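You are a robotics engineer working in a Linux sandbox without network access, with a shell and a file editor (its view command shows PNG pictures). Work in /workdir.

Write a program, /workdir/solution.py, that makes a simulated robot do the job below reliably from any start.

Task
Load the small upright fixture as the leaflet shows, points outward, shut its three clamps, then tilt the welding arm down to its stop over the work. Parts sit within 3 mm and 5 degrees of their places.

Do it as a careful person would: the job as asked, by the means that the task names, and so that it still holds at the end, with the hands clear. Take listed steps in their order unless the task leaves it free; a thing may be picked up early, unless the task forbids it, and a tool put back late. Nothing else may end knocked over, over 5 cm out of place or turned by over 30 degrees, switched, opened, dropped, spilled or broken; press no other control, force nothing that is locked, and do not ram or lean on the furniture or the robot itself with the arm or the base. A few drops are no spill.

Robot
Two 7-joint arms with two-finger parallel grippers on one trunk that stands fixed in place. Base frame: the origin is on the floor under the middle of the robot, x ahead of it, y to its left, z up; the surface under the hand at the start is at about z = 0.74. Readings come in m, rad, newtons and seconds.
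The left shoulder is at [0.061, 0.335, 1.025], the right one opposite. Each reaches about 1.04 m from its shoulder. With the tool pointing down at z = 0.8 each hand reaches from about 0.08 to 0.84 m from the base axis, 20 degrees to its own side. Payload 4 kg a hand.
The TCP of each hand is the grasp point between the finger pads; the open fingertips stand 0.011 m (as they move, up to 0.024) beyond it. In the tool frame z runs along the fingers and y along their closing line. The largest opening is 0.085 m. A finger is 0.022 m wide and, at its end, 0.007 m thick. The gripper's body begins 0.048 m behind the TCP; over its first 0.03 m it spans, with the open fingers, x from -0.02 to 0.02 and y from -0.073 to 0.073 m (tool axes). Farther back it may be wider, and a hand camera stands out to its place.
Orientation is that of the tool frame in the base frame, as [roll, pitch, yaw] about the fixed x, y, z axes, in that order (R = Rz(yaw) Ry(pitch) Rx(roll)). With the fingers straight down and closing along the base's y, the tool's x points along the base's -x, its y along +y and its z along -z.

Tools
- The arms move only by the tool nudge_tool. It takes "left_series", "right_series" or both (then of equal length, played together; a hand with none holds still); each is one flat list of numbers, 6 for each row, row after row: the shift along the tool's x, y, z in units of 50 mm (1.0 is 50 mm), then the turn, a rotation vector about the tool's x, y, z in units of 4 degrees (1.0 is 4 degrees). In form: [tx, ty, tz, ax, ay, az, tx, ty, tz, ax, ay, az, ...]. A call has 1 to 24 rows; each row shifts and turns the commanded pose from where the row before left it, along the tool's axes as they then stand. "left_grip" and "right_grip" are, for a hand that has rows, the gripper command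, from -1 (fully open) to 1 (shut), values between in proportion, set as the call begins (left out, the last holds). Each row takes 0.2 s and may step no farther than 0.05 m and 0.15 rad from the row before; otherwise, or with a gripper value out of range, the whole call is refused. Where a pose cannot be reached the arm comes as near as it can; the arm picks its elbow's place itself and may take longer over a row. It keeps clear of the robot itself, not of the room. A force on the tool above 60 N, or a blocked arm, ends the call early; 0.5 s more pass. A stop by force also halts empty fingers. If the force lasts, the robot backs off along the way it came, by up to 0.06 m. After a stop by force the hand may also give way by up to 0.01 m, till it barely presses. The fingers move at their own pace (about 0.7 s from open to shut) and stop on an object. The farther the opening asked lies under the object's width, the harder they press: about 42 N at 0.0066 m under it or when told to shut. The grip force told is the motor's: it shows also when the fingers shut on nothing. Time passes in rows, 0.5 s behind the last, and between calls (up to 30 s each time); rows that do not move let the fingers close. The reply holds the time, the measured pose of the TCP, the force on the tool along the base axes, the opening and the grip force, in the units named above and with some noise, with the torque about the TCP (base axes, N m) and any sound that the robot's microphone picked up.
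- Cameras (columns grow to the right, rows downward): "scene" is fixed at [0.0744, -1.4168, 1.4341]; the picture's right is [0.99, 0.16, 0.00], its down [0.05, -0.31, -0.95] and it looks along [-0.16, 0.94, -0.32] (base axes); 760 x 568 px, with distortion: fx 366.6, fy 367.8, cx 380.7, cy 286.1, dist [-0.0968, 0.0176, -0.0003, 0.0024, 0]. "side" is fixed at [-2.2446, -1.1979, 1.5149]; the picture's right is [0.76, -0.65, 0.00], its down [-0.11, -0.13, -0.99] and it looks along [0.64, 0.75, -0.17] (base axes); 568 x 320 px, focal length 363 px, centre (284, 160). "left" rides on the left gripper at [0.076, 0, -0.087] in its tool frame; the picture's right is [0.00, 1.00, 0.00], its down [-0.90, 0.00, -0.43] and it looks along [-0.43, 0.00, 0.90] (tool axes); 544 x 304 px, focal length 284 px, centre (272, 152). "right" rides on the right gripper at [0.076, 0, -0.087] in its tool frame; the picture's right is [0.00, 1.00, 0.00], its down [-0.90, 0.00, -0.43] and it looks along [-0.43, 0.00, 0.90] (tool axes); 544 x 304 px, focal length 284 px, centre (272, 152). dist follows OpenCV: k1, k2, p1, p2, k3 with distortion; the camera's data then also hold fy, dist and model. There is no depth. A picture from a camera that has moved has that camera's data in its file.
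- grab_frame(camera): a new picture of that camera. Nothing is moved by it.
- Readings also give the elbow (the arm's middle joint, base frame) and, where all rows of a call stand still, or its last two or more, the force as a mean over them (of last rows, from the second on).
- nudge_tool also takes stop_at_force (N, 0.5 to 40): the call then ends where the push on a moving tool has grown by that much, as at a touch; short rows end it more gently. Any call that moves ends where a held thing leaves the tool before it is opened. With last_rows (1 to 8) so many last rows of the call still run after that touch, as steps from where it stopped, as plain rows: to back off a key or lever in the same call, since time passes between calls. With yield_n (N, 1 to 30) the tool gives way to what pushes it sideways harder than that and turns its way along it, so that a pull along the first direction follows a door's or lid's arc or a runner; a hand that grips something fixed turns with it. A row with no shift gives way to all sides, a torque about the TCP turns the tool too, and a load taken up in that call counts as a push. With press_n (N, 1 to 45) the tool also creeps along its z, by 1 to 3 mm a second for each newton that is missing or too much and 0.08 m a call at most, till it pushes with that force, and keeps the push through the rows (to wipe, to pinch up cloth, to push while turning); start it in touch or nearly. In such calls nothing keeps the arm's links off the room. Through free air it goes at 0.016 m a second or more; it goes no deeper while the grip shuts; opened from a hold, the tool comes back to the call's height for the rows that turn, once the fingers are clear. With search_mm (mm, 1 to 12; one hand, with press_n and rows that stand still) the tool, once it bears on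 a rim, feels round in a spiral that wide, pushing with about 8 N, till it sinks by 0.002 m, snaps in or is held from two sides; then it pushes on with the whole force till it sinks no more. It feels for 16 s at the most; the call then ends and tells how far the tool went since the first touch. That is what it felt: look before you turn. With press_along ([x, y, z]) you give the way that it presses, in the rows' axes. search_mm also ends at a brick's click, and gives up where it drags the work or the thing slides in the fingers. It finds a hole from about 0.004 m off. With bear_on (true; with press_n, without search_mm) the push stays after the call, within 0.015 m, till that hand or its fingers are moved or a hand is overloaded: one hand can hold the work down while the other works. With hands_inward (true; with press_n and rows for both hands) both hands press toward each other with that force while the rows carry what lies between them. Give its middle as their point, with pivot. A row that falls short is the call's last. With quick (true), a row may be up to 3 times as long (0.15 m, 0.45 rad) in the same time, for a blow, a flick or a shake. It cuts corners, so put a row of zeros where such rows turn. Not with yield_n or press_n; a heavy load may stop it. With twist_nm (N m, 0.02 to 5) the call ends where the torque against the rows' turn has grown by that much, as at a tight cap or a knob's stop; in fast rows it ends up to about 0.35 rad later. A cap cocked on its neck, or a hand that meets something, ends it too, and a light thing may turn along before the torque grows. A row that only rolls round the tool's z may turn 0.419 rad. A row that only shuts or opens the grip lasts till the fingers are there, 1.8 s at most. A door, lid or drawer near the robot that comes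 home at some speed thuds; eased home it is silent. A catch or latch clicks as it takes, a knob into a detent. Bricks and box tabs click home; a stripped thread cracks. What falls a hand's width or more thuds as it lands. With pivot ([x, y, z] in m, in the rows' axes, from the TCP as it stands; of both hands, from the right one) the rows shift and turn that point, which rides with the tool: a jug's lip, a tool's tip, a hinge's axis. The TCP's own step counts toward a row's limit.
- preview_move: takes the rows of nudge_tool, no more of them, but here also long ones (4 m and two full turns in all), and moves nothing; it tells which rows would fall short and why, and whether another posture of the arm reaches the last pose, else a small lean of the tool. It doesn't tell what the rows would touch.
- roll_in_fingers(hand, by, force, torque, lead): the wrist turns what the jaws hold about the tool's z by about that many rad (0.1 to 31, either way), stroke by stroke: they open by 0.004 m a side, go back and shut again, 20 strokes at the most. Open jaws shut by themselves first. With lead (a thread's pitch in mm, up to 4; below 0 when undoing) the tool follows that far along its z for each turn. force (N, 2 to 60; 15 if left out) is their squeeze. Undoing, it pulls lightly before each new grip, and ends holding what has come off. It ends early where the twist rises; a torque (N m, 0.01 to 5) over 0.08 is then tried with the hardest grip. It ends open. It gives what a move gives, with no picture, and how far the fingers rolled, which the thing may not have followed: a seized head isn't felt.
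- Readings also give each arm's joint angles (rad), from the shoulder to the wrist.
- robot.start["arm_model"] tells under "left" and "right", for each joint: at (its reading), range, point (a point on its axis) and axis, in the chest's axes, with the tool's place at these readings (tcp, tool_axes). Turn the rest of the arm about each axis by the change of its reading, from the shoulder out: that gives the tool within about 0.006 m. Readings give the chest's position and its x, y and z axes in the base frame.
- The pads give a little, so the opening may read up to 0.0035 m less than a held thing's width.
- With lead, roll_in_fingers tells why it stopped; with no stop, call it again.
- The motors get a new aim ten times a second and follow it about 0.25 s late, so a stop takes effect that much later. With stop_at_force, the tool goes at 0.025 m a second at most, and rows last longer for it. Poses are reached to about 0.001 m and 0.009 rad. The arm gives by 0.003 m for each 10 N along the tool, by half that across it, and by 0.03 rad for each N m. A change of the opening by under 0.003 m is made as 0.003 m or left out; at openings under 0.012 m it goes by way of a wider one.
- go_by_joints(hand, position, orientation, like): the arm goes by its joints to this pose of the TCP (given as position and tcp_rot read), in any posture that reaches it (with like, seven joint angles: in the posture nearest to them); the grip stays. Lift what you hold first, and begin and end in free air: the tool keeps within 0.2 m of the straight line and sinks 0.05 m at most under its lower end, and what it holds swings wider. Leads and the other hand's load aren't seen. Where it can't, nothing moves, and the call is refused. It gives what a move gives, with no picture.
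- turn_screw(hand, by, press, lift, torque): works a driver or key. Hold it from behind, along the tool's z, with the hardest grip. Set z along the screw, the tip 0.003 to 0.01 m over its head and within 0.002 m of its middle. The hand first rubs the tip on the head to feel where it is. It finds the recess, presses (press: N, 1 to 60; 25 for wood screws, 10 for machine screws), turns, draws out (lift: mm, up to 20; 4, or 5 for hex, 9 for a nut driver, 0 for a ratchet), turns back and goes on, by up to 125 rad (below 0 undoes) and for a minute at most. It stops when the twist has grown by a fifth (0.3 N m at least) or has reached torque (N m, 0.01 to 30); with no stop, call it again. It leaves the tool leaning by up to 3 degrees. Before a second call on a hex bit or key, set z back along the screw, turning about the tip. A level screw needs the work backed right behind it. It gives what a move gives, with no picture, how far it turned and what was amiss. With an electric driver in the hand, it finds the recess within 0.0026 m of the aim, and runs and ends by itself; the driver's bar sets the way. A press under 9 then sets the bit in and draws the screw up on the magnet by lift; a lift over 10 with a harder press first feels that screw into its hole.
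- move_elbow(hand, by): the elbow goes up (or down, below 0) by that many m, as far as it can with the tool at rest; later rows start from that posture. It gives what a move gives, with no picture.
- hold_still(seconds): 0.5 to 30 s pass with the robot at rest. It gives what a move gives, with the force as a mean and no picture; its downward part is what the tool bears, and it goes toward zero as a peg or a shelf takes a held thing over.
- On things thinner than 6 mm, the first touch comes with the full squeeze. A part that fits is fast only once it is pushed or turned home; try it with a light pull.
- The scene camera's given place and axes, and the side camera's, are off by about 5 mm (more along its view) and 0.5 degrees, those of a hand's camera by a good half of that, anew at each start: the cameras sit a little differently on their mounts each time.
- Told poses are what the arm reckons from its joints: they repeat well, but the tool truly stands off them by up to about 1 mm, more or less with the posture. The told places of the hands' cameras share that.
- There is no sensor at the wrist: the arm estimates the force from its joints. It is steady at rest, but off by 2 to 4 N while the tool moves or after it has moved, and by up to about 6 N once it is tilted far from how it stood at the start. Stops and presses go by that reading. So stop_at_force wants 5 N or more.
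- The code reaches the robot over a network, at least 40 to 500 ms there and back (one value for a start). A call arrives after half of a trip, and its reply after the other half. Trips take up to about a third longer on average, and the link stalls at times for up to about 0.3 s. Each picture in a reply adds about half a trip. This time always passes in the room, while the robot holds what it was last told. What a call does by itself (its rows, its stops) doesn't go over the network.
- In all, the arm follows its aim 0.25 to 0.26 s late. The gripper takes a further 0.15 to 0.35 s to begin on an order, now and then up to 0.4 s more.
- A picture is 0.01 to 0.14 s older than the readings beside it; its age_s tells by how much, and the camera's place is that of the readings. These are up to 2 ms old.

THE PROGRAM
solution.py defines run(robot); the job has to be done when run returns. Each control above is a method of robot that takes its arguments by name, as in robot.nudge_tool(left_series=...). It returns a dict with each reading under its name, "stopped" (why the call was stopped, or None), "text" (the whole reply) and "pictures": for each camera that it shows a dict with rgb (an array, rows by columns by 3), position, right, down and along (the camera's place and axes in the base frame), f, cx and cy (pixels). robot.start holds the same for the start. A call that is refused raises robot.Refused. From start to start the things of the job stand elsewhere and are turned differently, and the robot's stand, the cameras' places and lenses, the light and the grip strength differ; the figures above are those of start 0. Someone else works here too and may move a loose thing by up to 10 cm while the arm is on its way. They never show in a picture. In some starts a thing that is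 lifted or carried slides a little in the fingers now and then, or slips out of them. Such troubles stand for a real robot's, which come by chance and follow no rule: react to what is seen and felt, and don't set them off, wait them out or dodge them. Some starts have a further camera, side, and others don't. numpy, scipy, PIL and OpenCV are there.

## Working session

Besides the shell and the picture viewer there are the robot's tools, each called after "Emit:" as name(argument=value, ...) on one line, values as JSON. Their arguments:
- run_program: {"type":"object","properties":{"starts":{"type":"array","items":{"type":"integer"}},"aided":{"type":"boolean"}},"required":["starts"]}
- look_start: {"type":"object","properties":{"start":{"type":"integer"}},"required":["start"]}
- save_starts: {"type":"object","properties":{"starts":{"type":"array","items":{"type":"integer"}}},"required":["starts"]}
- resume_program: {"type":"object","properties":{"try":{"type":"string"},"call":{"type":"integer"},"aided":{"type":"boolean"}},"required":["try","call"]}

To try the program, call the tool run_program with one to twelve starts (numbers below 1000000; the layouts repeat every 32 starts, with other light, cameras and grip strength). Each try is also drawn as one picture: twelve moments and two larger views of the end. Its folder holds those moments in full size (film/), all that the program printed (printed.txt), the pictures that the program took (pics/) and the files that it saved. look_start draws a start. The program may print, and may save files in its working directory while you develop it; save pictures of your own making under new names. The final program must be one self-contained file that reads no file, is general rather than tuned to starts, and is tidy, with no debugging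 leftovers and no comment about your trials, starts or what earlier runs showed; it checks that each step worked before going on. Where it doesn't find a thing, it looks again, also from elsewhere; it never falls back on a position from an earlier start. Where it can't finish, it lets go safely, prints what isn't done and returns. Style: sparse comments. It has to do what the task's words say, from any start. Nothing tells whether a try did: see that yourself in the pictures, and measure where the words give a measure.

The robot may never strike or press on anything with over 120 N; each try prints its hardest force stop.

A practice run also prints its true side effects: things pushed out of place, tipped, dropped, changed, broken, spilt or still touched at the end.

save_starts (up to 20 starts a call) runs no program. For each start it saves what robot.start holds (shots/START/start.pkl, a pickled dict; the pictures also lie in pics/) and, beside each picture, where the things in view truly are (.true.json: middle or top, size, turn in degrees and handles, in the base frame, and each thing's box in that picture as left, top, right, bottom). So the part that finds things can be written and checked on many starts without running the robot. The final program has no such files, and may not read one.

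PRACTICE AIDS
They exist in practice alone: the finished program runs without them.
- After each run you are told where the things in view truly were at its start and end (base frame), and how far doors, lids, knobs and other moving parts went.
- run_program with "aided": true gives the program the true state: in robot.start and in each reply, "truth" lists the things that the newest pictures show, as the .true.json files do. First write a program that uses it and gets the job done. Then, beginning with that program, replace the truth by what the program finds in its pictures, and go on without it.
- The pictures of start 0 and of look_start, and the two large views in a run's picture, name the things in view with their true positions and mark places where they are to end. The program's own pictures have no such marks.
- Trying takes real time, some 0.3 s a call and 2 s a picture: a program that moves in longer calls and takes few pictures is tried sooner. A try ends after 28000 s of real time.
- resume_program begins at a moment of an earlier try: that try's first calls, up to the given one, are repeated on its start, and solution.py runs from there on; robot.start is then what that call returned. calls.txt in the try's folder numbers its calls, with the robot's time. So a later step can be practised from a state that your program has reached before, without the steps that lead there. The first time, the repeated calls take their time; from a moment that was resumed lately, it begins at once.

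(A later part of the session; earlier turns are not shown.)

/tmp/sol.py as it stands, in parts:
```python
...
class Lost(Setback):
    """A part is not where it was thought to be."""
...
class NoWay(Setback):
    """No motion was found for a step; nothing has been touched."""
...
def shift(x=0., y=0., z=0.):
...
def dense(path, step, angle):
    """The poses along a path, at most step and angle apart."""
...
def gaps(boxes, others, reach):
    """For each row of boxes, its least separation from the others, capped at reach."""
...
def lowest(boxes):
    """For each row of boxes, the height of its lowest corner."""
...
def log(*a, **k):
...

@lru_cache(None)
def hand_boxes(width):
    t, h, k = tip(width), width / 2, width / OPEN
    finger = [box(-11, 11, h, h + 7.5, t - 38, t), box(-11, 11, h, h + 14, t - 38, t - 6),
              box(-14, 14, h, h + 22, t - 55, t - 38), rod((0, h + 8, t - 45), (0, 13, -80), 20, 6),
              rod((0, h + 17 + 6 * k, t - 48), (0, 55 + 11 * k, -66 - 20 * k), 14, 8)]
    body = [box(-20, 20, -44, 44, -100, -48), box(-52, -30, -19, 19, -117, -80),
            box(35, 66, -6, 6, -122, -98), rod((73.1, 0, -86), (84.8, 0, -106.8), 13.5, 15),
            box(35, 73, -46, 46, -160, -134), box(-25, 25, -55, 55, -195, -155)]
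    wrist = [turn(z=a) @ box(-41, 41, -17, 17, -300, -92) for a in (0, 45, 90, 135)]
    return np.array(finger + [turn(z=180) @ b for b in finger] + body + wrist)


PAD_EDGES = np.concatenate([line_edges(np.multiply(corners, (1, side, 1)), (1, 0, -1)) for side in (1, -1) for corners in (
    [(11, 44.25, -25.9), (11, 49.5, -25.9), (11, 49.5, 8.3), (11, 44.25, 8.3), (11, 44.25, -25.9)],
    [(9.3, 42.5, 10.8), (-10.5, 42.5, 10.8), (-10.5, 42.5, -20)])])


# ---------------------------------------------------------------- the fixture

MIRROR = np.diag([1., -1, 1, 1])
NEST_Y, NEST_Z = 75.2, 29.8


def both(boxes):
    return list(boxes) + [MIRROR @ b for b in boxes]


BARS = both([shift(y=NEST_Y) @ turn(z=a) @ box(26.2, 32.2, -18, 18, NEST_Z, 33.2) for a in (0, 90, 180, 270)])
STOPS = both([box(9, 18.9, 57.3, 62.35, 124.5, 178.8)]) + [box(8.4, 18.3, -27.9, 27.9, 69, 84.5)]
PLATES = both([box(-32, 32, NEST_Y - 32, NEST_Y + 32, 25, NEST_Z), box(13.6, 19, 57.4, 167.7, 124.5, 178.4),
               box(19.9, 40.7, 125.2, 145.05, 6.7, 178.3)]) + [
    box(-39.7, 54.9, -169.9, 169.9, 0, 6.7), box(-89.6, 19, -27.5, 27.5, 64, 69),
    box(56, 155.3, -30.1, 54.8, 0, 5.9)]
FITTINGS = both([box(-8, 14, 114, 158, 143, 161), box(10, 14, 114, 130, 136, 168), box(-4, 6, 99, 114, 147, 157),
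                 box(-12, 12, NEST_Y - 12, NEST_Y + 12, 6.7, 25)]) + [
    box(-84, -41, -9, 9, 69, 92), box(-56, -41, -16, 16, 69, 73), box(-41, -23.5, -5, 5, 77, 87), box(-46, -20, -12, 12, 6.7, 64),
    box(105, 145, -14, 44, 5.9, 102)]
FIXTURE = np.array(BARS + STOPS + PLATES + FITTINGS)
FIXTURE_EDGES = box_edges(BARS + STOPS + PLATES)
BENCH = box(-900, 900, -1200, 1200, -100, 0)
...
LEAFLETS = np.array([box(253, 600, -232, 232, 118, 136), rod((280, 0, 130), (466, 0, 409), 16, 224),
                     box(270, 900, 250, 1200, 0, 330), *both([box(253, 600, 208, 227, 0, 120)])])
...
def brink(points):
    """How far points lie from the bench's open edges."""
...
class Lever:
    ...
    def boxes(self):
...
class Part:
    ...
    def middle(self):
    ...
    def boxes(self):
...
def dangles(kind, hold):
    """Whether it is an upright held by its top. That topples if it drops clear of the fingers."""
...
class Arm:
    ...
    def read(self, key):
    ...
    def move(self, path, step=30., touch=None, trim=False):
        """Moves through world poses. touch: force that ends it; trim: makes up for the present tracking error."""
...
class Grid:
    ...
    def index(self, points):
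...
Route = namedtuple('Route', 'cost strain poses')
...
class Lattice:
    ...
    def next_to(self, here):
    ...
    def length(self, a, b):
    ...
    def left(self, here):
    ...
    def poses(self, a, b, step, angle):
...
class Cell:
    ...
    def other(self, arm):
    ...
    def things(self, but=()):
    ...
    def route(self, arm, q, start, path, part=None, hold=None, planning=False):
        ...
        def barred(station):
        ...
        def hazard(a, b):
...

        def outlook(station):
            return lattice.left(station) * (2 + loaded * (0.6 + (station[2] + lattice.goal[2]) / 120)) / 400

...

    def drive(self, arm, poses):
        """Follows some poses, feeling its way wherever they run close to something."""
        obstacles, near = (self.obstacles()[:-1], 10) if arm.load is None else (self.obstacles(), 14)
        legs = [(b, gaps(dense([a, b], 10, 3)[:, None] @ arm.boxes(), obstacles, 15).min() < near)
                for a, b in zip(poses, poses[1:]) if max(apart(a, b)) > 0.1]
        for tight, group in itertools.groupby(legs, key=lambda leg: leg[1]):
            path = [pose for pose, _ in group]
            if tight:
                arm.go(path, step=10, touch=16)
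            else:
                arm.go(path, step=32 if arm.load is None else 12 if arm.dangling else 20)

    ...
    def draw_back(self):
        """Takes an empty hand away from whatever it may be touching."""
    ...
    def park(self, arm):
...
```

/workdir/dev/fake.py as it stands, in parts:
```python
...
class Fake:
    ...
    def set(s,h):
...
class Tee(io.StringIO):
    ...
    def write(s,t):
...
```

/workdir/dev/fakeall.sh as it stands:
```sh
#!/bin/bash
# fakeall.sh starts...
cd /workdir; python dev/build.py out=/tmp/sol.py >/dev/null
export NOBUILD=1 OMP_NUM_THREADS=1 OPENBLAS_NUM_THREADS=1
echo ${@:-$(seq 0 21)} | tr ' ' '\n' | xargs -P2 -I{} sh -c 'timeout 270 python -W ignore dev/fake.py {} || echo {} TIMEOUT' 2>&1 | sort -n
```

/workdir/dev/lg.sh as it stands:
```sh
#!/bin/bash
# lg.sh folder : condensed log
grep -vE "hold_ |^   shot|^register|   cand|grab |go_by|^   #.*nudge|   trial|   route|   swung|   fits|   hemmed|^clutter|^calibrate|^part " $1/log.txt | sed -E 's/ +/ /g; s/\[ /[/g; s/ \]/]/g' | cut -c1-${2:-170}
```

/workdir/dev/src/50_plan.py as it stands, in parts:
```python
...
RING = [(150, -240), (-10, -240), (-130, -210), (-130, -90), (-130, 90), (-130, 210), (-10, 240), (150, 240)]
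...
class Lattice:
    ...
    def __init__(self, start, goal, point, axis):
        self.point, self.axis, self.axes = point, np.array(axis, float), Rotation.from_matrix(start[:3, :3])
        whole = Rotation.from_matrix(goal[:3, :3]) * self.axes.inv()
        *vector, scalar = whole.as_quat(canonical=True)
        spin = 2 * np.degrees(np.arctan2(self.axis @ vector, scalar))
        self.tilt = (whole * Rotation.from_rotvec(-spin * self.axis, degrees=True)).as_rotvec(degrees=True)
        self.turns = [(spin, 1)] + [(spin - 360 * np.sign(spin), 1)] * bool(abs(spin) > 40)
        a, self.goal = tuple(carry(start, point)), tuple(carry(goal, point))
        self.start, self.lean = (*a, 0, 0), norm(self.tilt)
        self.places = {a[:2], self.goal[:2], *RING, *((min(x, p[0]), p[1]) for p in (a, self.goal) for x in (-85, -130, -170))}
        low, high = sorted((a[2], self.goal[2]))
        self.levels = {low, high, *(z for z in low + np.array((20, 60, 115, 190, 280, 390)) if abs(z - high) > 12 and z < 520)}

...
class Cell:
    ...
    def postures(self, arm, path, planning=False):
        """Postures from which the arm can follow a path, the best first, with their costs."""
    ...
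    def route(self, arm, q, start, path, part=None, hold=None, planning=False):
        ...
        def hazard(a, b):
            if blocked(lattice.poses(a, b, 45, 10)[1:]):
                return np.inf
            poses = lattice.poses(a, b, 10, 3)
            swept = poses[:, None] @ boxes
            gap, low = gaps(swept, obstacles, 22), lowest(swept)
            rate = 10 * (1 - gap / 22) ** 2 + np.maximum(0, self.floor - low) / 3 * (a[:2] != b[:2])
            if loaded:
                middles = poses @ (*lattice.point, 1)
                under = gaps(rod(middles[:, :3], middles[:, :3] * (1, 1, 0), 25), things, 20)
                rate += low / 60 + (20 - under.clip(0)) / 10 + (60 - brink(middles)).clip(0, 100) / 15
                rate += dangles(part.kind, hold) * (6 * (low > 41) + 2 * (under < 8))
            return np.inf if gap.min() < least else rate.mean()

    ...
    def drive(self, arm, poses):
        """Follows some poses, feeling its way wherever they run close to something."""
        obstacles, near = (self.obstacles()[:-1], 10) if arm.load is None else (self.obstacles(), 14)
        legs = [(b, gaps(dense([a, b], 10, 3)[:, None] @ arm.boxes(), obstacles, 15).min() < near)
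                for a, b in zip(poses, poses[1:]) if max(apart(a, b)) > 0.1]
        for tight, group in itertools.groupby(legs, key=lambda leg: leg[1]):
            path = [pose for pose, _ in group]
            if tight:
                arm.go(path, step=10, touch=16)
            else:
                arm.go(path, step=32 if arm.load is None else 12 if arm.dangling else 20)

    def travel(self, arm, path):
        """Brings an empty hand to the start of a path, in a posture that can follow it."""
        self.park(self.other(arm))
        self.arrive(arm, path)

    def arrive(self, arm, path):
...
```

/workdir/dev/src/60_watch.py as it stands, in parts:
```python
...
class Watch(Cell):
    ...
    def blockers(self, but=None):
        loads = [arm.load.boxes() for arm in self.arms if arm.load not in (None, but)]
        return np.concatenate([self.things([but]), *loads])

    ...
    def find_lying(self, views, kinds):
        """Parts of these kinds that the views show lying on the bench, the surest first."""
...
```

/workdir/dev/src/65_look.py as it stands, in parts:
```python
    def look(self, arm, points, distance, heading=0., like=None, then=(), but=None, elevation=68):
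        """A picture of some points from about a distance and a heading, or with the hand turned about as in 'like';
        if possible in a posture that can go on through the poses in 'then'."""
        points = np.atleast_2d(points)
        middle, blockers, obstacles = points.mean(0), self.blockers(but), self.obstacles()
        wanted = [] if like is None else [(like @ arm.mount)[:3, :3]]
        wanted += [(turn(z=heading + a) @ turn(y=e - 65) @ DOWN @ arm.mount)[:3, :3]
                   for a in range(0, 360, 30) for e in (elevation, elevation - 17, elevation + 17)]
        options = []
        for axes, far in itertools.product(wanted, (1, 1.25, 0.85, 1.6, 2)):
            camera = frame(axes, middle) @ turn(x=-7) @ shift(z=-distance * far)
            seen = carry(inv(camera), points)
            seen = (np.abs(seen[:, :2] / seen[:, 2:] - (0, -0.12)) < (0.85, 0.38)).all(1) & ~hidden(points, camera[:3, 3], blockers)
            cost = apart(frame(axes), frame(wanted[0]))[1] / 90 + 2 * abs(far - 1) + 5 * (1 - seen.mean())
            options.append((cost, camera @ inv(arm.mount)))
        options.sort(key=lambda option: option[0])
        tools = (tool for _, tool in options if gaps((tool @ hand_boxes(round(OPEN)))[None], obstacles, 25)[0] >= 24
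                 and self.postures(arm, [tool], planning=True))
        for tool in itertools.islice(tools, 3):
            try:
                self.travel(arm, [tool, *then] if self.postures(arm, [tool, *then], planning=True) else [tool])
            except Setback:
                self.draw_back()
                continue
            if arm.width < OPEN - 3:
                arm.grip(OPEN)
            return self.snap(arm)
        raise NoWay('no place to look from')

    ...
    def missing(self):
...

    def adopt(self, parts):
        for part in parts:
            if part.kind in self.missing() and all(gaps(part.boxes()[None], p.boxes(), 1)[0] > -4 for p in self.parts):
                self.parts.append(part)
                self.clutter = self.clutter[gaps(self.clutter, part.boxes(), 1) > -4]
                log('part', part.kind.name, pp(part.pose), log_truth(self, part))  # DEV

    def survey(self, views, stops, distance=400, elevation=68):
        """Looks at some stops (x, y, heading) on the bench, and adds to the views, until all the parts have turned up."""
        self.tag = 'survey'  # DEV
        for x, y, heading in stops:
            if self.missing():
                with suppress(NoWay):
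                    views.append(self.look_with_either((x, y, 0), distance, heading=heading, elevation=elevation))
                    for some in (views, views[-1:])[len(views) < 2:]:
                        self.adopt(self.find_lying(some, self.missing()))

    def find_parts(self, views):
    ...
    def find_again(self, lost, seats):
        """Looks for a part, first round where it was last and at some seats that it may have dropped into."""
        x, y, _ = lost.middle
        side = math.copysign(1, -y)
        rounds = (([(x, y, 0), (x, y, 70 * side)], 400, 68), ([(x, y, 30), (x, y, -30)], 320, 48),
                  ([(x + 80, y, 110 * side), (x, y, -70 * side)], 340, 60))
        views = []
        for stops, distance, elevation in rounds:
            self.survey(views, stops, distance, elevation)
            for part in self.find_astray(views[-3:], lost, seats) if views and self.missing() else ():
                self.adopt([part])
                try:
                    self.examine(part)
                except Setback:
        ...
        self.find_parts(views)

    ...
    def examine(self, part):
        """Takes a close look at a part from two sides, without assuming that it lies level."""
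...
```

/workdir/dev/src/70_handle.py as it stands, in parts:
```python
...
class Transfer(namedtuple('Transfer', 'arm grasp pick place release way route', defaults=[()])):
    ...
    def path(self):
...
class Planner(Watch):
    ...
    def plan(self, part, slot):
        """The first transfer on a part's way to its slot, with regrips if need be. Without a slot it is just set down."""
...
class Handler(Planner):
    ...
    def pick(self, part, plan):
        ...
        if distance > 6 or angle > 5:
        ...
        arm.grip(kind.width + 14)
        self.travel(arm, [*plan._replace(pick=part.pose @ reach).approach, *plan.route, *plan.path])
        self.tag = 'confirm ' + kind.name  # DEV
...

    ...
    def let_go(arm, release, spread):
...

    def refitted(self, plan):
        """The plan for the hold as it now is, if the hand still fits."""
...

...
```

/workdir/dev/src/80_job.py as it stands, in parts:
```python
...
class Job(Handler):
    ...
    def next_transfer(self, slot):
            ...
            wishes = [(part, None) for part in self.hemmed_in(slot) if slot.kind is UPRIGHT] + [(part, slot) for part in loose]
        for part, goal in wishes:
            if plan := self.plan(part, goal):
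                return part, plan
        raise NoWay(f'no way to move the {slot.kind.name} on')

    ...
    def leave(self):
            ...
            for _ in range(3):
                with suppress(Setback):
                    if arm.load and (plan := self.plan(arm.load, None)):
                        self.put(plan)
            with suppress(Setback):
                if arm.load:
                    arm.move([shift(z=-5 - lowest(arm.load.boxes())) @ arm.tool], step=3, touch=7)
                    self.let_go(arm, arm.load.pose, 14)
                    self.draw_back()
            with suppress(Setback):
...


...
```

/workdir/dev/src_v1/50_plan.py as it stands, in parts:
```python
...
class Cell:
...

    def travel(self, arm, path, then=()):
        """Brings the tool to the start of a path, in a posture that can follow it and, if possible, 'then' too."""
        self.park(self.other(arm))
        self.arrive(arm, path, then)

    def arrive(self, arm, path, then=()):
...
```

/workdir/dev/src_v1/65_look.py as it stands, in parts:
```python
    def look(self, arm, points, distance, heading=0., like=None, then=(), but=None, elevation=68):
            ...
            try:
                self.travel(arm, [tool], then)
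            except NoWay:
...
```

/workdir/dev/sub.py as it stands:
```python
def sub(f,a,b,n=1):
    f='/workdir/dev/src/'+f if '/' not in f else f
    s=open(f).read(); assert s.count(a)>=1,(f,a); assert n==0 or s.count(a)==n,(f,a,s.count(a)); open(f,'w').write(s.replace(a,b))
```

```bash
cd /workdir && export OMP_NUM_THREADS=1 OPENBLAS_NUM_THREADS=1; python - <<'E'
import sys; sys.path.insert(0,'dev')
from sub import sub
sub('60_watch.py','return np.concatenate([self.things([but]), *loads])','return np.concatenate([self.things([but]), LEAFLETS, *loads])')
sub('65_look.py','''    def adopt(self, parts):
        for part in parts:
            if part.kind in self.missing() and all(gaps(part.boxes()[None], p.boxes(), 1)[0] > -4 for p in self.parts):
''','''    def adopt(self, parts):
        for part in parts:
            taken = np.concatenate([LEAFLETS, *(other.boxes() for other in self.parts)])
            if part.kind in self.missing() and gaps(part.boxes()[None], taken, 1)[0] > -4:
''')
sub('65_look.py','''    def survey(self, views, stops, distance=400, elevation=68):
        """Looks at some stops (x, y, heading) on the bench, and adds to the views, until all the parts have turned up."""
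''','''    def survey(self, views, stops, distance=400, elevation=68, within=np.inf):
        """Looks at some stops (x, y, heading) on the bench, and adds to the views, until all the parts have turned up
        within some distance of a stop."""
''')
sub('65_look.py','''                        self.adopt(self.find_lying(some, self.missing()))
''','''                        self.adopt(p for p in self.find_lying(some, self.missing()) if norm(p.middle[:2] - (x, y)) < within)
''')
sub('65_look.py','self.survey(views, stops, distance, elevation)','self.survey(views, stops, distance, elevation, 220)')
sub('80_job.py','''        for part, goal in wishes:
            if plan := self.plan(part, goal):
                return part, plan
        raise NoWay(''','''            wishes += [(other, None) for part in loose for other in self.parts
                       if other is not part and not other.slot and gaps(other.boxes()[None], part.boxes(), 60)[0] < 50]
        for part, goal in wishes:
            if plan := self.plan(part, goal):
                return part, plan
        self.drop_off()
        for part in loose:
            self.examine(part)
        raise NoWay(''')
sub('80_job.py','''            with suppress(Setback):
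                if arm.load:
                    arm.move([shift(z=-5 - lowest(arm.load.boxes())) @ arm.tool], step=3, touch=7)
                    self.let_go(arm, arm.load.pose, 14)
                    self.draw_back()
            with suppress(Setback):
                self.park(arm)
''','''            with suppress(Setback):
                self.drop_off()
            with suppress(Setback):
                self.draw_back()
                self.park(arm)
''')
sub('70_handle.py','''    def refitted(self, plan):''','''    def drop_off(self):
        """Sets a load down right where it is."""
        for arm in self.arms:
            if part := arm.load:
                arm.move([shift(z=-5 - lowest(part.boxes())) @ arm.tool], step=3, touch=7)
                self.let_go(arm, part.pose, 14)
                raise Lost(part, 'had to be set down')

    def refitted(self, plan):''')
E
sed -n '/def next_transfer/,/raise NoWay/p' dev/src/80_job.py; for s in 1 9 7 14 16 12 13 15; do echo "== $s"; dev/lg.sh runs/015_start$s 130 | grep -E "^(SETBACK|slot again|lever|felt|REFUSED|lowered to -?[3-9]|lowered to -?[0-9][0-9])|astray"; done
```

```text
    def next_transfer(self, slot):
        """The part to be moved for a slot's sake, and its transfer."""
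        held = [arm.load for arm in self.arms if arm.load]
        loose = sorted((p for p in self.parts if p.kind is slot.kind and not p.slot), key=lambda p: self.remoteness(p, slot))
        intent, self.intent = self.intent, None
        if held and intent and (plan := self.refitted(intent)) and self.passable(plan):
            return held[0], plan
        if held:
            wishes = [(held[0], slot)] * (held[0].kind is slot.kind) + [(held[0], None)]
        else:
            wishes = [(part, None) for part in self.hemmed_in(slot) if slot.kind is UPRIGHT] + [(part, slot) for part in loose]
            wishes += [(other, None) for part in loose for other in self.parts
                       if other is not part and not other.slot and gaps(other.boxes()[None], part.boxes(), 60)[0] < 50]
        for part, goal in wishes:
            if plan := self.plan(part, goal):
                return part, plan
        self.drop_off()
        for part in loose:
            self.examine(part)
        raise NoWay(f'no way to move the {slot.kind.name} on')
== 1
SETBACK the upright slipped out
 astray [-16.1 285.3 -0.] [-0.1 0.2 -83.3] 0.88 [50, 48, 42, 27, 27, 26, 25, 24, 23, 22, 21, 20]
SETBACK the upright slipped out
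lowered to 3.25
lever left clamp 1.0 94.5 {'left f': -0.0, 'middle': 98.0, 'weldin': 0.0, 'right ': 98.0}
lever right clamp 1.0 98.1 {'right ': -0.0, 'middle': 98.0, 'weldin': 0.0, 'left f': -0.0}
lever middle clamp 1.0 102.0 {'middle': -0.0, 'right ': -0.0, 'weldin': 0.0, 'left f': -0.0}
lever welding arm 1.0 49.5 {'weldin': 50.0, 'middle': -0.0, 'left f': -0.0, 'right ': -0.0}
felt 52.58516772206985
== 9
SETBACK the upright slipped out
lever left clamp 1.0 96.2 {'left f': -0.0, 'middle': 98.0, 'weldin': 0.0, 'right ': 98.0}
lever right clamp 1.0 99.0 {'right ': -0.0, 'middle': 98.0, 'weldin': 0.0, 'left f': -0.0}
lever middle clamp 1.0 93.1 {'middle': -0.0, 'left f': -0.0, 'weldin': 0.0, 'right ': -0.0}
lever welding arm 1.0 50.7 {'middle': -0.0, 'weldin': 50.0, 'left f': -0.0, 'right ': -0.0}
felt 51.647943148230986
== 7
SETBACK the foot slipped out
SETBACK the upright slipped out
SETBACK no way to the next pose
SETBACK the cross tube slipped out
lever left clamp 1.0 96.4 {'left f': -0.0, 'middle': 98.0, 'weldin': 0.0, 'right ': 98.0}
lever right clamp 1.0 95.8 {'right ': -0.0, 'middle': 98.0, 'weldin': 0.0, 'left f': -0.0}
lever middle clamp 1.0 93.2 {'middle': -0.0, 'left f': -0.0, 'weldin': 0.0, 'right ': -0.0}
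lever welding arm 1.0 48.2 {'weldin': 50.0, 'middle': -0.0, 'left f': -0.0, 'right ': -0.0}
felt 53.079511838590854
== 14
SETBACK the upright slipped out
 astray [138.4 196.9 0.3] [-0.2 0.2 -84.7] 0.86 [51, 50, 48, 40, 39, 38, 35, 29, 27, 26, 25, 23]
SETBACK the upright slipped out
SETBACK the cross tube is not where it was
SETBACK the cross tube slipped out
lever left clamp 1.0 96.0 {'left f': -0.0, 'middle': 98.0, 'weldin': 0.0, 'right ': 98.0}
lever right clamp 1.0 95.5 {'right ': -0.0, 'middle': 98.0, 'weldin': 0.0, 'left f': -0.0}
lever middle clamp 1.0 93.0 {'middle': -0.0, 'left f': -0.0, 'weldin': 0.0, 'right ': -0.0}
lever welding arm 1.0 48.8 {'weldin': 50.0, 'middle': -0.0, 'left f': -0.0, 'right ': -0.0}
felt 51.82572495264324
== 16
lever left clamp 1.0 93.8 {'left f': -0.0, 'middle': 98.0, 'weldin': 0.0, 'right ': 98.0}
lever right clamp 1.0 95.9 {'right ': -0.0, 'middle': 98.0, 'weldin': 0.0}
lever middle clamp 1.0 99.5 {'middle': -0.0, 'right ': -0.0, 'weldin': 0.0, 'left f': -0.0}
lever welding arm 1.0 48.1 {'weldin': 50.0, 'middle': -0.0, 'left f': -0.0, 'right ': -0.0}
felt 51.50214166013187
== 12
lever left clamp 1.0 95.5 {'left f': -0.0, 'middle': 98.0, 'weldin': 0.0, 'right ': 98.0}
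lever right clamp 1.0 95.4 {'right ': -0.0, 'middle': 98.0, 'weldin': 0.0, 'left f': -0.0}
lever middle clamp 1.0 93.3 {'middle': -0.0, 'left f': -0.0, 'weldin': 0.0, 'right ': -0.0}
lever welding arm 1.0 48.9 {'weldin': 50.0, 'middle': -0.0, 'left f': -0.0, 'right ': -0.0}
felt 51.79538050818702
== 13
lever left clamp 1.0 96.7 {'left f': -0.0, 'middle': 98.0, 'weldin': 0.0, 'right ': 98.0}
lever right clamp 1.0 96.1 {'right ': -0.0, 'middle': 98.0, 'weldin': 0.0, 'left f': -0.0}
lever middle clamp 1.0 93.4 {'middle': -0.0, 'left f': -0.0, 'weldin': 0.0, 'right ': -0.0}
lever welding arm 1.0 48.9 {'weldin': 50.0, 'middle': -0.0, 'left f': -0.0, 'right ': -0.0}
felt 51.79067989053887
== 15
lever left clamp 1.0 96.1 {'left f': -0.0, 'middle': 98.0, 'weldin': 0.0, 'right ': 98.0}
lever right clamp 1.0 92.3 {'right ': -0.0, 'middle': 98.0, 'weldin': 0.0, 'left f': -0.0}
lever middle clamp 1.0 93.3 {'middle': -0.0, 'left f': -0.0, 'weldin': 0.0, 'right ': -0.0}
lever welding arm 1.0 48.8 {'weldin': 50.0, 'middle': -0.0, 'left f': -0.0, 'right ': -0.0}
felt 51.64391032692457
```

```bash
cd /workdir && export OMP_NUM_THREADS=1 OPENBLAS_NUM_THREADS=1; python dev/slips.py runs/015_start* 2>&1 | grep -v "^     hold" | cut -c1-130 | awk '/^==/{if(l)print l; print; l=""; next} /->/{print l; l=""; print; next} {l=$0}' ; for s in 1 9 7 14 16 12 13 15; do dev/lg.sh runs/015_start$s 230 | grep -E "^(slot|locate)" | tail -6 | grep locate | sed -E 's/locate (.{5})[^[]*\[[^]]*\] ([0-9.]+ [0-9]+) .*ERR/\1 \2/' | tr '\n' ' '; echo; done
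```

```text
== /015_start1 the upright slipped out PICK left upright left left upright
    318 t 737 rows 24 [-23.4 282.1 203.2] [0. 0.1 -86.4] w 4.8 stopped in row 4 
   -> part upright [-16.1 285.3 -0.] [-0.1 0.2 -83.3] ERR [1.1 0.1 -0.1 2.7 0.]
== /015_start1 the upright slipped out PICK left upright right left upright
    361 t 849 rows 5 [-130.2 213.7 205.1] [0.1 -0.3 -3.9] w 2.3 stopped in row 4 
   -> part upright [-113.8 239.8 12.5] [-90. -0. -3.9] ERR [-0.5 -1.5 0.5 -89.9 90.]
== 015_start14 the upright slipped out PICK right upright left right upright
    207 t 480 rows 24 [133.9 189.6 206.6] [0.1 0.2 90.2] w 0.7 stopped in row 4 
   -> part upright [138.4 196.9 0.3] [-0.2 0.2 -84.7] ERR [0.7 -0.4 0.2 5.3 0.]
== 015_start14 the upright slipped out PICK right upright left right upright
    241 t 564 rows 24 [24.2 224.2 198.] [0.7 0.1 90.2] w 0.0 stopped in row 11 
   -> part upright [-137.1 320.4 12.5] [90. -0. 51.4] ERR [-0.2 0.1 0.5 -18.6 90.]
== 015_start14 the cross tube slipped out PICK cross tube right None
    435 t 972 rows 8 [-52.7 -187.1 72.2] [-0.4 -22.2 99.2] w 0.0 stopped in row 5 
   -> part cross tube [-58.7 -124. 10.] [0. 0. -172.7] ERR [-0.7 -0. -0. 0.3 0.]
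== /015_start6 the upright slipped out PICK right upright left right upright
    185 t 408 rows 24 [118. 221.1 204.] [-0.2 -0.2 86.] w 4.1 stopped in row 5 
   -> part upright [442.5 437.5 12.5] [-90. -0. 90.2] ERR [223.6 211.3 -79.5 4.2 0.]
== /015_start7 the foot slipped out PICK right foot left right foot
    37 t 102 rows 4 [-95.4 -85.2 84.5] [0.1 44.6 -163.4] w 0.0 stopped in row 4 
   -> part foot [-83.2 -83.2 0.] [-0. -0. 16.8] ERR [-0.2 -0.2 0. -0.2 0.]
== /015_start7 the upright slipped out PICK right upright left None
    124 t 298 rows 19 [69.6 203.4 132.6] [-9.9 6.7 -17.4] w 0.0 stopped in row 19 
   -> part upright [-0. 199.8 12.5] [5. 90. 3.2] ERR [-1.2 0.9 0.5 -0.8 90.]
== /015_start7 the cross tube slipped out PICK cross tube right cross tube
    298 t 737 rows 3 [-119.7 105.2 46.2] [-0.1 0.2 60.5] w 0.0 stopped in row 3 
   -> part cross tube [-104. 131.9 10.] [0. 0. 150.4] ERR [-1. -0.1 -0. -0.6 0.]
== /015_start9 the upright slipped out PICK right upright left None
    161 t 402 rows 24 [98.4 179.8 156.9] [-0.3 3.3 143.4] w 0.0 stopped in row 15 thud
   -> part upright [16.7 243.4 12.5] [19.3 90. -12.5] ERR [-1.2 -0.1 0.5 0.2 90.]
uprig 0.9 109 [1. -0.9 -1.8 2.6 0.] uprig 0.92 137 [0.2 0.1 -0. 0. 0.] cross 0.88 106 [-0.2 -0.3 -0.2 0.8 0.] 
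uprig 0.85 106 [1.2 -0.1 -0.4 0.1 0.] uprig 0.86 128 [0.6 -0.6 -0.9 0.4 0.] cross 0.88 105 [0.9 -0.6 -1.7 0. 0.] 
uprig 0.87 138 [-0.1 0. -1.4 -0.8 0.] uprig 0.88 130 [1.3 0.6 -1.4 2.9 0.] cross 0.91 98 [-0.1 0.6 0. 0.6 0.] 
uprig 0.85 106 [0.5 -0.5 -1.7 0.3 0.] uprig 0.9 135 [0.7 0.7 -1. 2.6 0.] cross 0.87 106 [1. 0.8 -1.9 0.7 0.] 
uprig 0.86 106 [1.7 -1.7 -1.4 -3. 0.] uprig 0.85 130 [0.1 0.4 -0.6 0.4 0.] cross 0.88 104 [0.8 0.2 -1.7 0.1 0.] 
uprig 0.87 108 [0.8 -0.9 -2. 2.9 0.] uprig 0.91 136 [0.4 0.3 -0.8 -0. 0.] cross 0.84 110 [0.4 0.4 -1. 0.7 0.] 
uprig 0.88 123 [1. -1. -0.9 3.4 0.] uprig 0.86 141 [0.1 0.5 -0.9 0.4 0.] cross 0.81 105 [0.4 -0.2 -1. -0.6 0.] 
uprig 0.89 109 [1.6 -1. -1.7 1.2 0.] uprig 0.92 137 [0.5 0.5 -0.9 0.5 0.] cross 0.89 108 [0.4 -0.1 -1. 1.3 0.] 
```

```bash
cd /workdir && for a in "1 31[2-8]" "1 3(5[5-9]|6[01])" "14 2(3[5-9]|4[01])"; do set -- $a; grep -E "^   #$2 " runs/015_start$1/log.txt | grep nudge | sed -E 's/ +/ /g; s/\[ /[/g' | cut -c1-330; echo; done; grep -n "" runs/015_start14/calls.txt | sed -n '241p' | cut -c1-700
```

```text
 #312 t=728 cpu=103 nudge {'left_series': 3, 'stop_at_force': 8} -> [-20.3 287. 165. ] [0.1 -0.2 -89.4] w=39.1 F=[0.6 -0.1 1.5] 
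 #313 t=729 cpu=103 nudge {'left_series': 2, 'stop_at_force': 8} -> [-20.5 287. 162.4] [-0.3 0.3 -89.5] w=39.1 F=[-1. 0.6 0.9] 
 #314 t=731 cpu=103 nudge {'left_series': 5, 'left_grip': 1.0} -> [-20.1 287.2 162.5] [-0.2 0.3 -89.5] w=24.8 F=[-0.8 0.6 1. ] 
 #315 t=733 cpu=103 nudge {'left_series': 3, 'stop_at_force': 20} -> [-20.1 287.2 176.9] [0.1 -0.1 -89.4] w=24.8 F=[-0.3 -0.4 -2.7] LOAD [1.1 0.8 -0.5 -0.4 0. ] 
 #318 t=737 cpu=103 nudge {'left_series': 24} -> [-23.4 282.1 203.2] [0. 0.1 -86.4] w=4.8 F=[-0.3 -0.49 8.1 ] stopped in row 4 (left hand): the held thing left the tool; the commanded pose is now the LOAD [4.1 -7.3 39.8 0.6 5. ] ['stopped in row 4 (left hand): the held thing left the tool; the commanded pose is now the measured 

 #355 t=836 cpu=127 nudge {'right_series': 2, 'stop_at_force': 8} -> [-17.1 291.4 162. ] [0.1 0.2 -84.7] w=39.1 F=[1. -0.1 2. ] 
 #356 t=838 cpu=127 nudge {'right_series': 5, 'right_grip': 1.0} -> [-17.3 291.6 162.5] [-0.3 0.2 -84.7] w=25.3 F=[2.2 0.2 1.7] 
 #357 t=840 cpu=127 nudge {'right_series': 4, 'stop_at_force': 20} -> [-16.9 291. 177.7] [-0.4 0.3 -84.7] w=25.3 F=[0.8 -1.1 -1.8] LOAD [1.2 0. -0.8 0.3 0. ] 
 #360 t=848 cpu=127 nudge {'right_series': 24} -> [-117.5 222.7 199.2] [-0.1 0.2 -14. ] w=25.3 F=[0.9 -0.8 -2.8] LOAD [0.5 -0.6 -0.1 0. 0. ] 
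 #361 t=849 cpu=127 nudge {'right_series': 5} -> [-130.2 213.7 205.1] [0.1 -0.3 -3.9] w=2.3 F=[0.5 -1.5 8.1] stopped in row 4 (right hand): the held thing left the tool; the commanded pose is now the LOAD [-7.5 0.7 41.9 0.1 7. ] ['stopped in row 4 (right hand): the held thing left the tool; the commanded pose is now the measured

 #235 t=555 cpu=85 nudge {'left_series': 2, 'stop_at_force': 8} -> [138.3 190.6 162.2] [-0.1 -0.1 88.7] w=39.6 F=[-0.1 0.1 0.2] 
 #236 t=557 cpu=85 nudge {'left_series': 5, 'left_grip': 1.0} -> [138.3 190.7 162.2] [-0.1 0.4 88.8] w=25.3 F=[1.9 -0.3 0.1] 
 #237 t=559 cpu=85 nudge {'left_series': 3, 'stop_at_force': 20} -> [137.8 190.7 176.8] [-0.1 0.5 88.8] w=25.3 F=[1.2 -2.3 -3.7] LOAD [1. 0.2 -0.3 -0.2 0. ] 
 #240 t=562 cpu=85 nudge {'left_series': 3, 'stop_at_force': 16} -> [137.6 189.7 198.4] [0.4 0.2 89.7] w=25.3 F=[0.9 -0.5 -3.5] LOAD [1.4 0.3 -1.1 -0.3 0. ] 
 #241 t=564 cpu=85 nudge {'left_series': 24} -> [24.2 224.2 198. ] [0.7 0.1 90.2] w=0.0 F=[1.3 -0.7 0.6] stopped in row 11 (left hand): the held thing left the tool; the commanded pose is now the LOAD [37.6 -58. 88.5 1.5 102. ] ['stopped in row 11 (left hand): the held thing left the tool; the commanded pose is now the measured 

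241:241 564.4 s nudge_tool
```

```bash
cd /workdir && python - <<'E'
import sys; sys.path.insert(0,'dev')
from sub import sub
sub('50_plan.py','''        self.places = {a[:2], self.goal[:2], *RING, *((min(x, p[0]), p[1]) for p in (a, self.goal) for x in (-85, -130, -170))}
''','''        self.places = {a[:2], self.goal[:2], *RING, (-90, 190), (-90, -190)}
        self.places |= {(min(x, p[0]), p[1]) for p in (a, self.goal) for x in (-85, -105, -130, -170)}
''')
sub('50_plan.py','''                rate += dangles(part.kind, hold) * (6 * (low > 41) + 2 * (under < 8))
''','''                if dangles(part.kind, hold):
                    rate += 6 * (low > 41) + 2 * (under < 8) + (100 - brink(middles)).clip(0, 100) / 40
''')
sub('50_plan.py','12 if arm.dangling else 20','6 if arm.dangling else 20')
E
grep -n "SETBACK no way" runs/015_start7/log.txt; grep -v "^   trial\|^register\|hold_\|^   shot\|grab" runs/015_start7/log.txt | sed -E 's/ +/ /g; s/\[ /[/g' | grep -B12 -A6 "SETBACK no way" | cut -c1-190
```

```text
475:SETBACK no way to the next pose
 swung [-0.82 0.41 -0.9 1.55 0.35 1.59 -0.48] 0.08
 #132 t=350 cpu=147 go_by {'hand': 'left'} -> [-41.8 617.3 366.7] [-10.2 2.6 -60.4] w=85.0 F=[-1.4 0.7 1. ] 
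 swung [-0.97 0.3 -0.45 1.35 0.18 1.7 -1.56] 0.01
 #133 t=354 cpu=147 go_by {'hand': 'left'} -> [-154.1 719.6 459.5] [-0.2 -0.1 35. ] w=85.0 F=[-1.2 -2.1 0.1] 
 swung [-1.11 0.19 0. 1.16 -0. 1.8 -2.64] 0.02
 route (4.55, 0.25, 16) 0.73
 #134 t=360 cpu=148 nudge {'right_series': 24} -> [-58.2 -371.1 443.4] [3. -0.8 108.5] w=85.0 F=[0.1 0.4 -0.2] 
 #135 t=366 cpu=148 nudge {'right_series': 24} -> [-11.4 -79.8 278.4] [0.2 -4.3 -179.9] w=85.0 F=[-0.2 0.8 -0.2] 
 #136 t=370 cpu=148 nudge {'right_series': 18} -> [134.5 196.2 162.9] [-0. -4.2 -179.9] w=85.0 F=[1. 0.8 -0.2] 
locate upright [-0.15 -0.4 2.85 -0.2 0.09 0.01] 0.84 63 [11, 18, 15, 19, 21, 6, 19, 20, 18, 7, 5] [2.8 199.3 12.7] [170. 89.9 168.5] ERR [1.7 0.7 0.5 -0.6 90. ]
 #139 t=374 cpu=149 nudge {'right_series': 5, 'right_grip': 0.08235294117647063} -> [134.1 196.7 162.5] [-0.1 -4.3 -179.8] w=39.8 F=[0.8 0.8 -0.3] 
 route [] []
SETBACK no way to the next pose
 hemmed [0.25]
 chain 382 [('right', array([188., 148., 0.]), 5.7), ('left', array([-0., -76., 35.]), 11.1)]
PICK right upright right None 0 [107.8 196.4 26.1] [-0. -0.1 178.4] [188. 148. 0.] [-0. -0. -30.]
 route (3.09, 2.3, 2) 2.38
 #140 t=406 cpu=180 nudge {'right_series': 2} -> [145.3 195.1 160.4] [0.1 -7.1 178.3] w=39.8 F=[0.3 1.5 -0.7] 
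 #141 t=408 cpu=180 nudge {'right_series': 5, 'right_grip': -1.0} -> [145.3 195.1 160.6] [0.1 -7. 178.3] w=85.0 F=[0.3 1.6 -0.6] 
```

```bash
cd /workdir && export OMP_NUM_THREADS=1 OPENBLAS_NUM_THREADS=1 && python - <<'E'
import sys; sys.path.insert(0,'dev')
from sub import sub
sub('50_plan.py','''    def travel(self, arm, path):
        """Brings an empty hand to the start of a path, in a posture that can follow it."""
        self.park(self.other(arm))
        self.arrive(arm, path)
''','''    def travel(self, arm, path, then=()):
        """Brings an empty hand to the start of a path, in a posture that can follow it and, if possible, go on from there."""
        self.park(self.other(arm))
        self.arrive(arm, [*path, *then] if then and self.postures(arm, [*path, *then]) else path)
''')
sub('65_look.py','''self.travel(arm, [tool, *then] if self.postures(arm, [tool, *then], planning=True) else [tool])''','self.travel(arm, [tool], then)')
sub('70_handle.py','''self.travel(arm, [*plan._replace(pick=part.pose @ reach).approach, *plan.route, *plan.path])''','''self.travel(arm, plan._replace(pick=part.pose @ reach).approach, [*plan.route, *plan.path])''')
E
timeout 550 dev/fakeall.sh 7 9 18 21; python dev/build.py
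```

```text
7 TIMEOUT
9 parts 5 t=660 calls=276 swings=44 pics=58 cpu=65 l> r> r_ l_ r> l_ l> l> 
18 parts 5 t=665 calls=278 swings=30 pics=63 cpu=114 r> r_ l> r_ r> r_ r> r_ r> 
21 TIMEOUT
/workdir/solution.py 2287 lines
```

```bash
cd /workdir && export OMP_NUM_THREADS=1 OPENBLAS_NUM_THREADS=1 && (NOBUILD=1 timeout 200 python -W ignore dev/fake.py 7 -v > /tmp/f7.txt 2>&1 &  NOBUILD=1 timeout 200 python -W ignore dev/fake.py 21 -v > /tmp/f21.txt 2>&1; wait); for f in 7 21; do grep -v "trial\|hemmed" /tmp/f$f.txt | cut -c1-150 | head -16; grep "trial 1" /tmp/f$f.txt | tail -8 | cut -c1-150; done
```

```text
  6.1    chain 11 [('left', array([  0., -75.,  30.]), 6.3)]
  6.1 PICK right foot left right foot 0 [-95.8 -84.3  31.5] [   0.   45. -163.] [  0.  -75.2  29.8] [  -0.   -0. -180.]
  7.6 PUT right foot left right foot 0 [-95.8 -84.3  31.5] [   0.   45. -163.] [  0.  -75.2  29.8] [  -0.   -0. -180.]
  7.7 slot right foot [-0. -0.  0.] 0.0
 12.0    chain 27 [('left', array([ 0., 75., 30.]), 13.9)]
 12.0 PICK left foot left left foot 0 [-127.    15.5   32.2] [  -0.   40. -125.] [ 0.  75.2 29.8] [ -0.  -0. -90.]
 14.4 PUT left foot left left foot 0 [-127.    15.5   32.2] [  -0.   40. -125.] [ 0.  75.2 29.8] [ -0.  -0. -90.]
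 14.5 slot left foot [-0.  0.  0.] 0.0
112.1    chain 10 [('left', array([ 54., 276.,  12.]), 3.7)]
112.1 PICK right upright left None 0 [ 22.9 302.7  26.1] [ -0.  -0. -10.] [ 54.  276.   12.5] [-0. 90.  0.]
114.0 PUT right upright left None 0 [ 22.9 302.7  26.1] [ -0.  -0. -10.] [ 54.  276.   12.5] [-0. 90.  0.]
185.4    trial 1 left [ -81.  -225.2  161.6] [ -0.  -0. 120.] [ -6.3 -75.9 196.4] [-0. -0. -0.] 5.2 -0.1 (0, 1)
187.0    trial 1 left [134.  276.   26.1] [   0.    0. -180.] [ -90.8 -208.2   80. ] [146.3  90.  -93.7] 18.5 inf (0, 1)
188.4    trial 1 left [200.  276.   26.1] [-0. -0.  0.] [ -90.8 -208.2  146. ] [  0. -90. -60.] 19.4 inf (0, 1)
190.0    trial 1 left [159.  276.   26.1] [   0.    0. -180.] [ -90.8 -208.2  105. ] [146.3  90.  -93.7] 21.6 inf (0, 1)
191.7    trial 1 left [-84.   62.  161.6] [-0. -0. 90.] [ -6.3 -75.9 196.4] [-0. -0. -0.] 4.8 inf (0, 1)
193.5    trial 1 left [184.  276.   26.1] [-0. -0.  0.] [ -90.8 -208.2  130. ] [  0. -90. -60.] 23.8 inf (0, 1)
194.8    trial 1 left [115.1 276.   28.2] [  -0.  -15. -180.] [ -91.8 -206.4   61.1] [  0.  75. 120.] 24.9 inf (0, 1)
197.5    trial 1 left [-79.3 316.2 161.1] [  -0.  -12. -120.] [ -9.7 -75.9 195.9] [ -0. -12.  -0.] 13.0 inf (0, 1)
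  5.6    chain 10 [('left', array([  0., -75.,  30.]), 6.3)]
  5.6 PICK right foot left right foot 0 [ -65.6 -222.9   31.5] [ -0.  45. 126.] [  0.  -75.2  29.8] [ -0.  -0. -90.]
  9.1 PUT right foot left right foot 0 [ -65.6 -222.9   31.5] [ -0.  45. 126.] [  0.  -75.2  29.8] [ -0.  -0. -90.]
  9.2 slot right foot [0. 0. 0.] 0.0
load the left foot: no way to move the foot on
 55.2 SETBACK no way to move the foot on
load the left foot: no way to move the foot on
100.5 SETBACK no way to move the foot on
load the left foot: no way to move the foot on
148.3 SETBACK no way to move the foot on
load the left foot: no way to move the foot on
195.0 SETBACK no way to move the foot on
182.2    trial 1 right [  95.1 -213.8   32.4] [  0.  11. 157.] [137.2 146.4  32.4] [  -0.   11. -150.] 9.7 inf (0, 1)
184.3    trial 1 right [  98.  -215.    30.7] [  -0.   -0. -113.] [140.  148.   30.7] [  0.  -0. -60.] 8.4 inf (0, 1)
185.9    trial 1 right [  98.  -215.    30.7] [-0. -0. 67.] [140.  148.   30.7] [ -0.  -0. 120.] 9.8 inf (0, 1)
187.1    trial 1 right [  93.6 -225.4   31.5] [  -0.   45. -113.] [-105.7  138.2   31.5] [  -0.   45. -120.] 20.0 inf (0, 1)
189.0    trial 1 right [  96.8 -217.9   32.4] [  -0.   11. -113.] [141.6 145.2  32.4] [ -0.  11. -60.] 11.5 inf (0, 1)
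190.9    trial 1 right [  98.  -215.    30.7] [ -0.  -0. 157.] [140.  148.   30.7] [  -0.   -0. -150.] 10.9 inf (0, 1)
193.0    trial 1 right [  99.2 -212.1   32.4] [  -0.  -11. -113.] [138.4 150.8  32.4] [  0. -11. -60.] 11.1 inf (0, 1)
194.3    trial 1 right [  94.6 -223.    32.9] [  -0.   32. -113.] [-104.3  140.5   32.9] [  -0.   32. -120.] 21.4 inf (0, 1)
```

```bash
cd /workdir && export OMP_NUM_THREADS=1 OPENBLAS_NUM_THREADS=1 && cp dev/src/50_plan.py /tmp/50_old.py && python - <<'E'
import re
f='dev/src/50_plan.py'; s=open(f).read()
a=s.index("        def outlook(station):"); b=s.index("    def drive(self")
s=s[:a]+'''        @lru_cache(None)
        def outlook(station):
            return lattice.left(station) * (2 + loaded * (0.6 + (station[2] + lattice.goal[2]) / 120)) / 400

        def entry(guess, cost, way, q, strain, stage):
            return cost + guess + strain.min() + greed * outlook(way[-1]), next(order), guess, cost, way, q, strain, stage

        order, reached, checks, greed = itertools.count(), set(), 0, 1
        heap = [entry(0, 0, [lattice.start], q, np.zeros(len(q)), 'reached')]
        while heap:
            if checks > 450 * greed:
                greed += 1
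                heap = sorted(entry(*item[2:]) for item in heap if item[4][-1] not in reached or item[-1] == 'done')
                continue
            total, _, _, cost, way, q, strain, stage = heapq.heappop(heap)
            here, steps = way[-1], []
            if stage == 'done':
                legs = [lattice.poses(a, b, 9999, 20)[1:] for a, b in zip(way, way[1:])]
                log('   searched', checks)  # DEV
                return Route(total, strain.min(), [start, *np.concatenate(legs)])
            if here in reached or greed > 5 and here[:3] != lattice.goal or stage == 'guessed' and barred(here):
                continue
            if stage == 'guessed':
                checks += 1
                cost += lattice.length(*way[-2:]) * (1 + hazard(*way[-2:])) / 400 + 0.05
                if np.isfinite(cost):
                    more, q = self.strain(arm, q, lattice.poses(*way[-2:], 45, 10)[1:], obstacles)
                    steps, checks = [(q, np.maximum(strain, more), 'reached')], checks + 8
            elif here[:3] == lattice.goal and here[4]:
                reached.add(here)
                ahead, q = self.strain(arm, q, dense(path, 45, 10), obstacles)
                cost, steps = cost + strain.min() / 2, [(q, ahead, 'done')]
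            else:
                reached.add(here)
                for there in lattice.next_to(here) - reached:
                    guess = lattice.length(here, there) * (1 + loaded * (here[2] + there[2]) / 150) / 400
                    heapq.heappush(heap, entry(guess, cost, way + [there], q, strain, 'guessed'))
            for q, strain, stage in steps:
                able = np.isfinite(strain)
                if able.any():
                    heapq.heappush(heap, entry(0, cost, way, q[able], strain[able], stage))
        return None

'''+s[b:]
open(f,'w').write(s)
E
python dev/build.py out=/tmp/sol.py; (NOBUILD=1 timeout 250 python -W ignore dev/fake.py 7 -v > /tmp/f7.txt 2>&1 &  NOBUILD=1 timeout 250 python -W ignore dev/fake.py 21 -v > /tmp/f21.txt 2>&1; wait); for f in 7 21; do grep "chain\|SETB\|parts" /tmp/f$f.txt | cut -c1-150 | head -16; grep searched /tmp/f$f.txt | awk '{printf "%s ",$3}'; echo; grep -c "trial 1.* inf " /tmp/f$f.txt; done
```

```text
/tmp/sol.py 2295 lines
  4.0    chain 11 [('left', array([  0., -75.,  30.]), 6.3)]
 10.8    chain 27 [('left', array([ 0., 75., 30.]), 13.9)]
 18.2    chain 65 [('left', array([124., 212.,   0.]), 6.2), ('left', array([ -0., -76.,  35.]), 7.5)]
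 22.6    chain 31 [('left', array([ -0., -76.,  35.]), 7.4)]
 27.6    chain 40 [('left', array([188., 308.,   0.]), 5.2), ('left', array([-0., 76., 35.]), 5.2)]
 29.8    chain 10 [('left', array([-0., 76., 35.]), 5.5)]
 33.0    chain 20 [('left', array([-11.,   0.,  81.]), 6.7)]
7 parts 5 t=565 calls=240 swings=35 pics=55 cpu=41 l> l> l_ l> l_ l> l> 
171 486 180 621 108 459 243 1044 909 526 1467 632 663 668 202 635 451 632 568 846 222 395 473 464 45 633 464 229 390 496 568 27 180 9 9 18 9 9 9 9 27 9 1080 
0
  5.2    chain 10 [('left', array([  0., -75.,  30.]), 6.3)]
 12.6    chain 51 [('right', array([ -84., -220.,    0.]), 5.2), ('left', array([ 0., 75., 30.]), 7.1)]
 16.0    chain 12 [('left', array([ 0., 75., 30.]), 7.6)]
 22.0    chain 152 [('left', array([124., 212.,   0.]), 7.8), ('left', array([ -0., -76.,  35.]), 8.0)]
 23.9    chain 20 [('left', array([ -0., -76.,  35.]), 7.7)]
 28.2    chain 20 [('left', array([-20., 260.,   0.]), 3.7), ('left', array([-0., 76., 35.]), 4.1)]
 30.0    chain 10 [('left', array([-0., 76., 35.]), 4.2)]
 33.4    chain 20 [('left', array([-11.,   0.,  81.]), 6.3)]
21 parts 5 t=601 calls=258 swings=25 pics=58 cpu=41 l> r_ l> l_ l> l_ l> l> 
9 477 270 486 234 117 451 517 99 18 216 517 18 144 576 516 502 536 111 454 454 502 516 489 425 353 81 909 1353 353 190 909 576 576 982 299 495 27 9 9 9 2259 101 9 675 135 459 
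5
```

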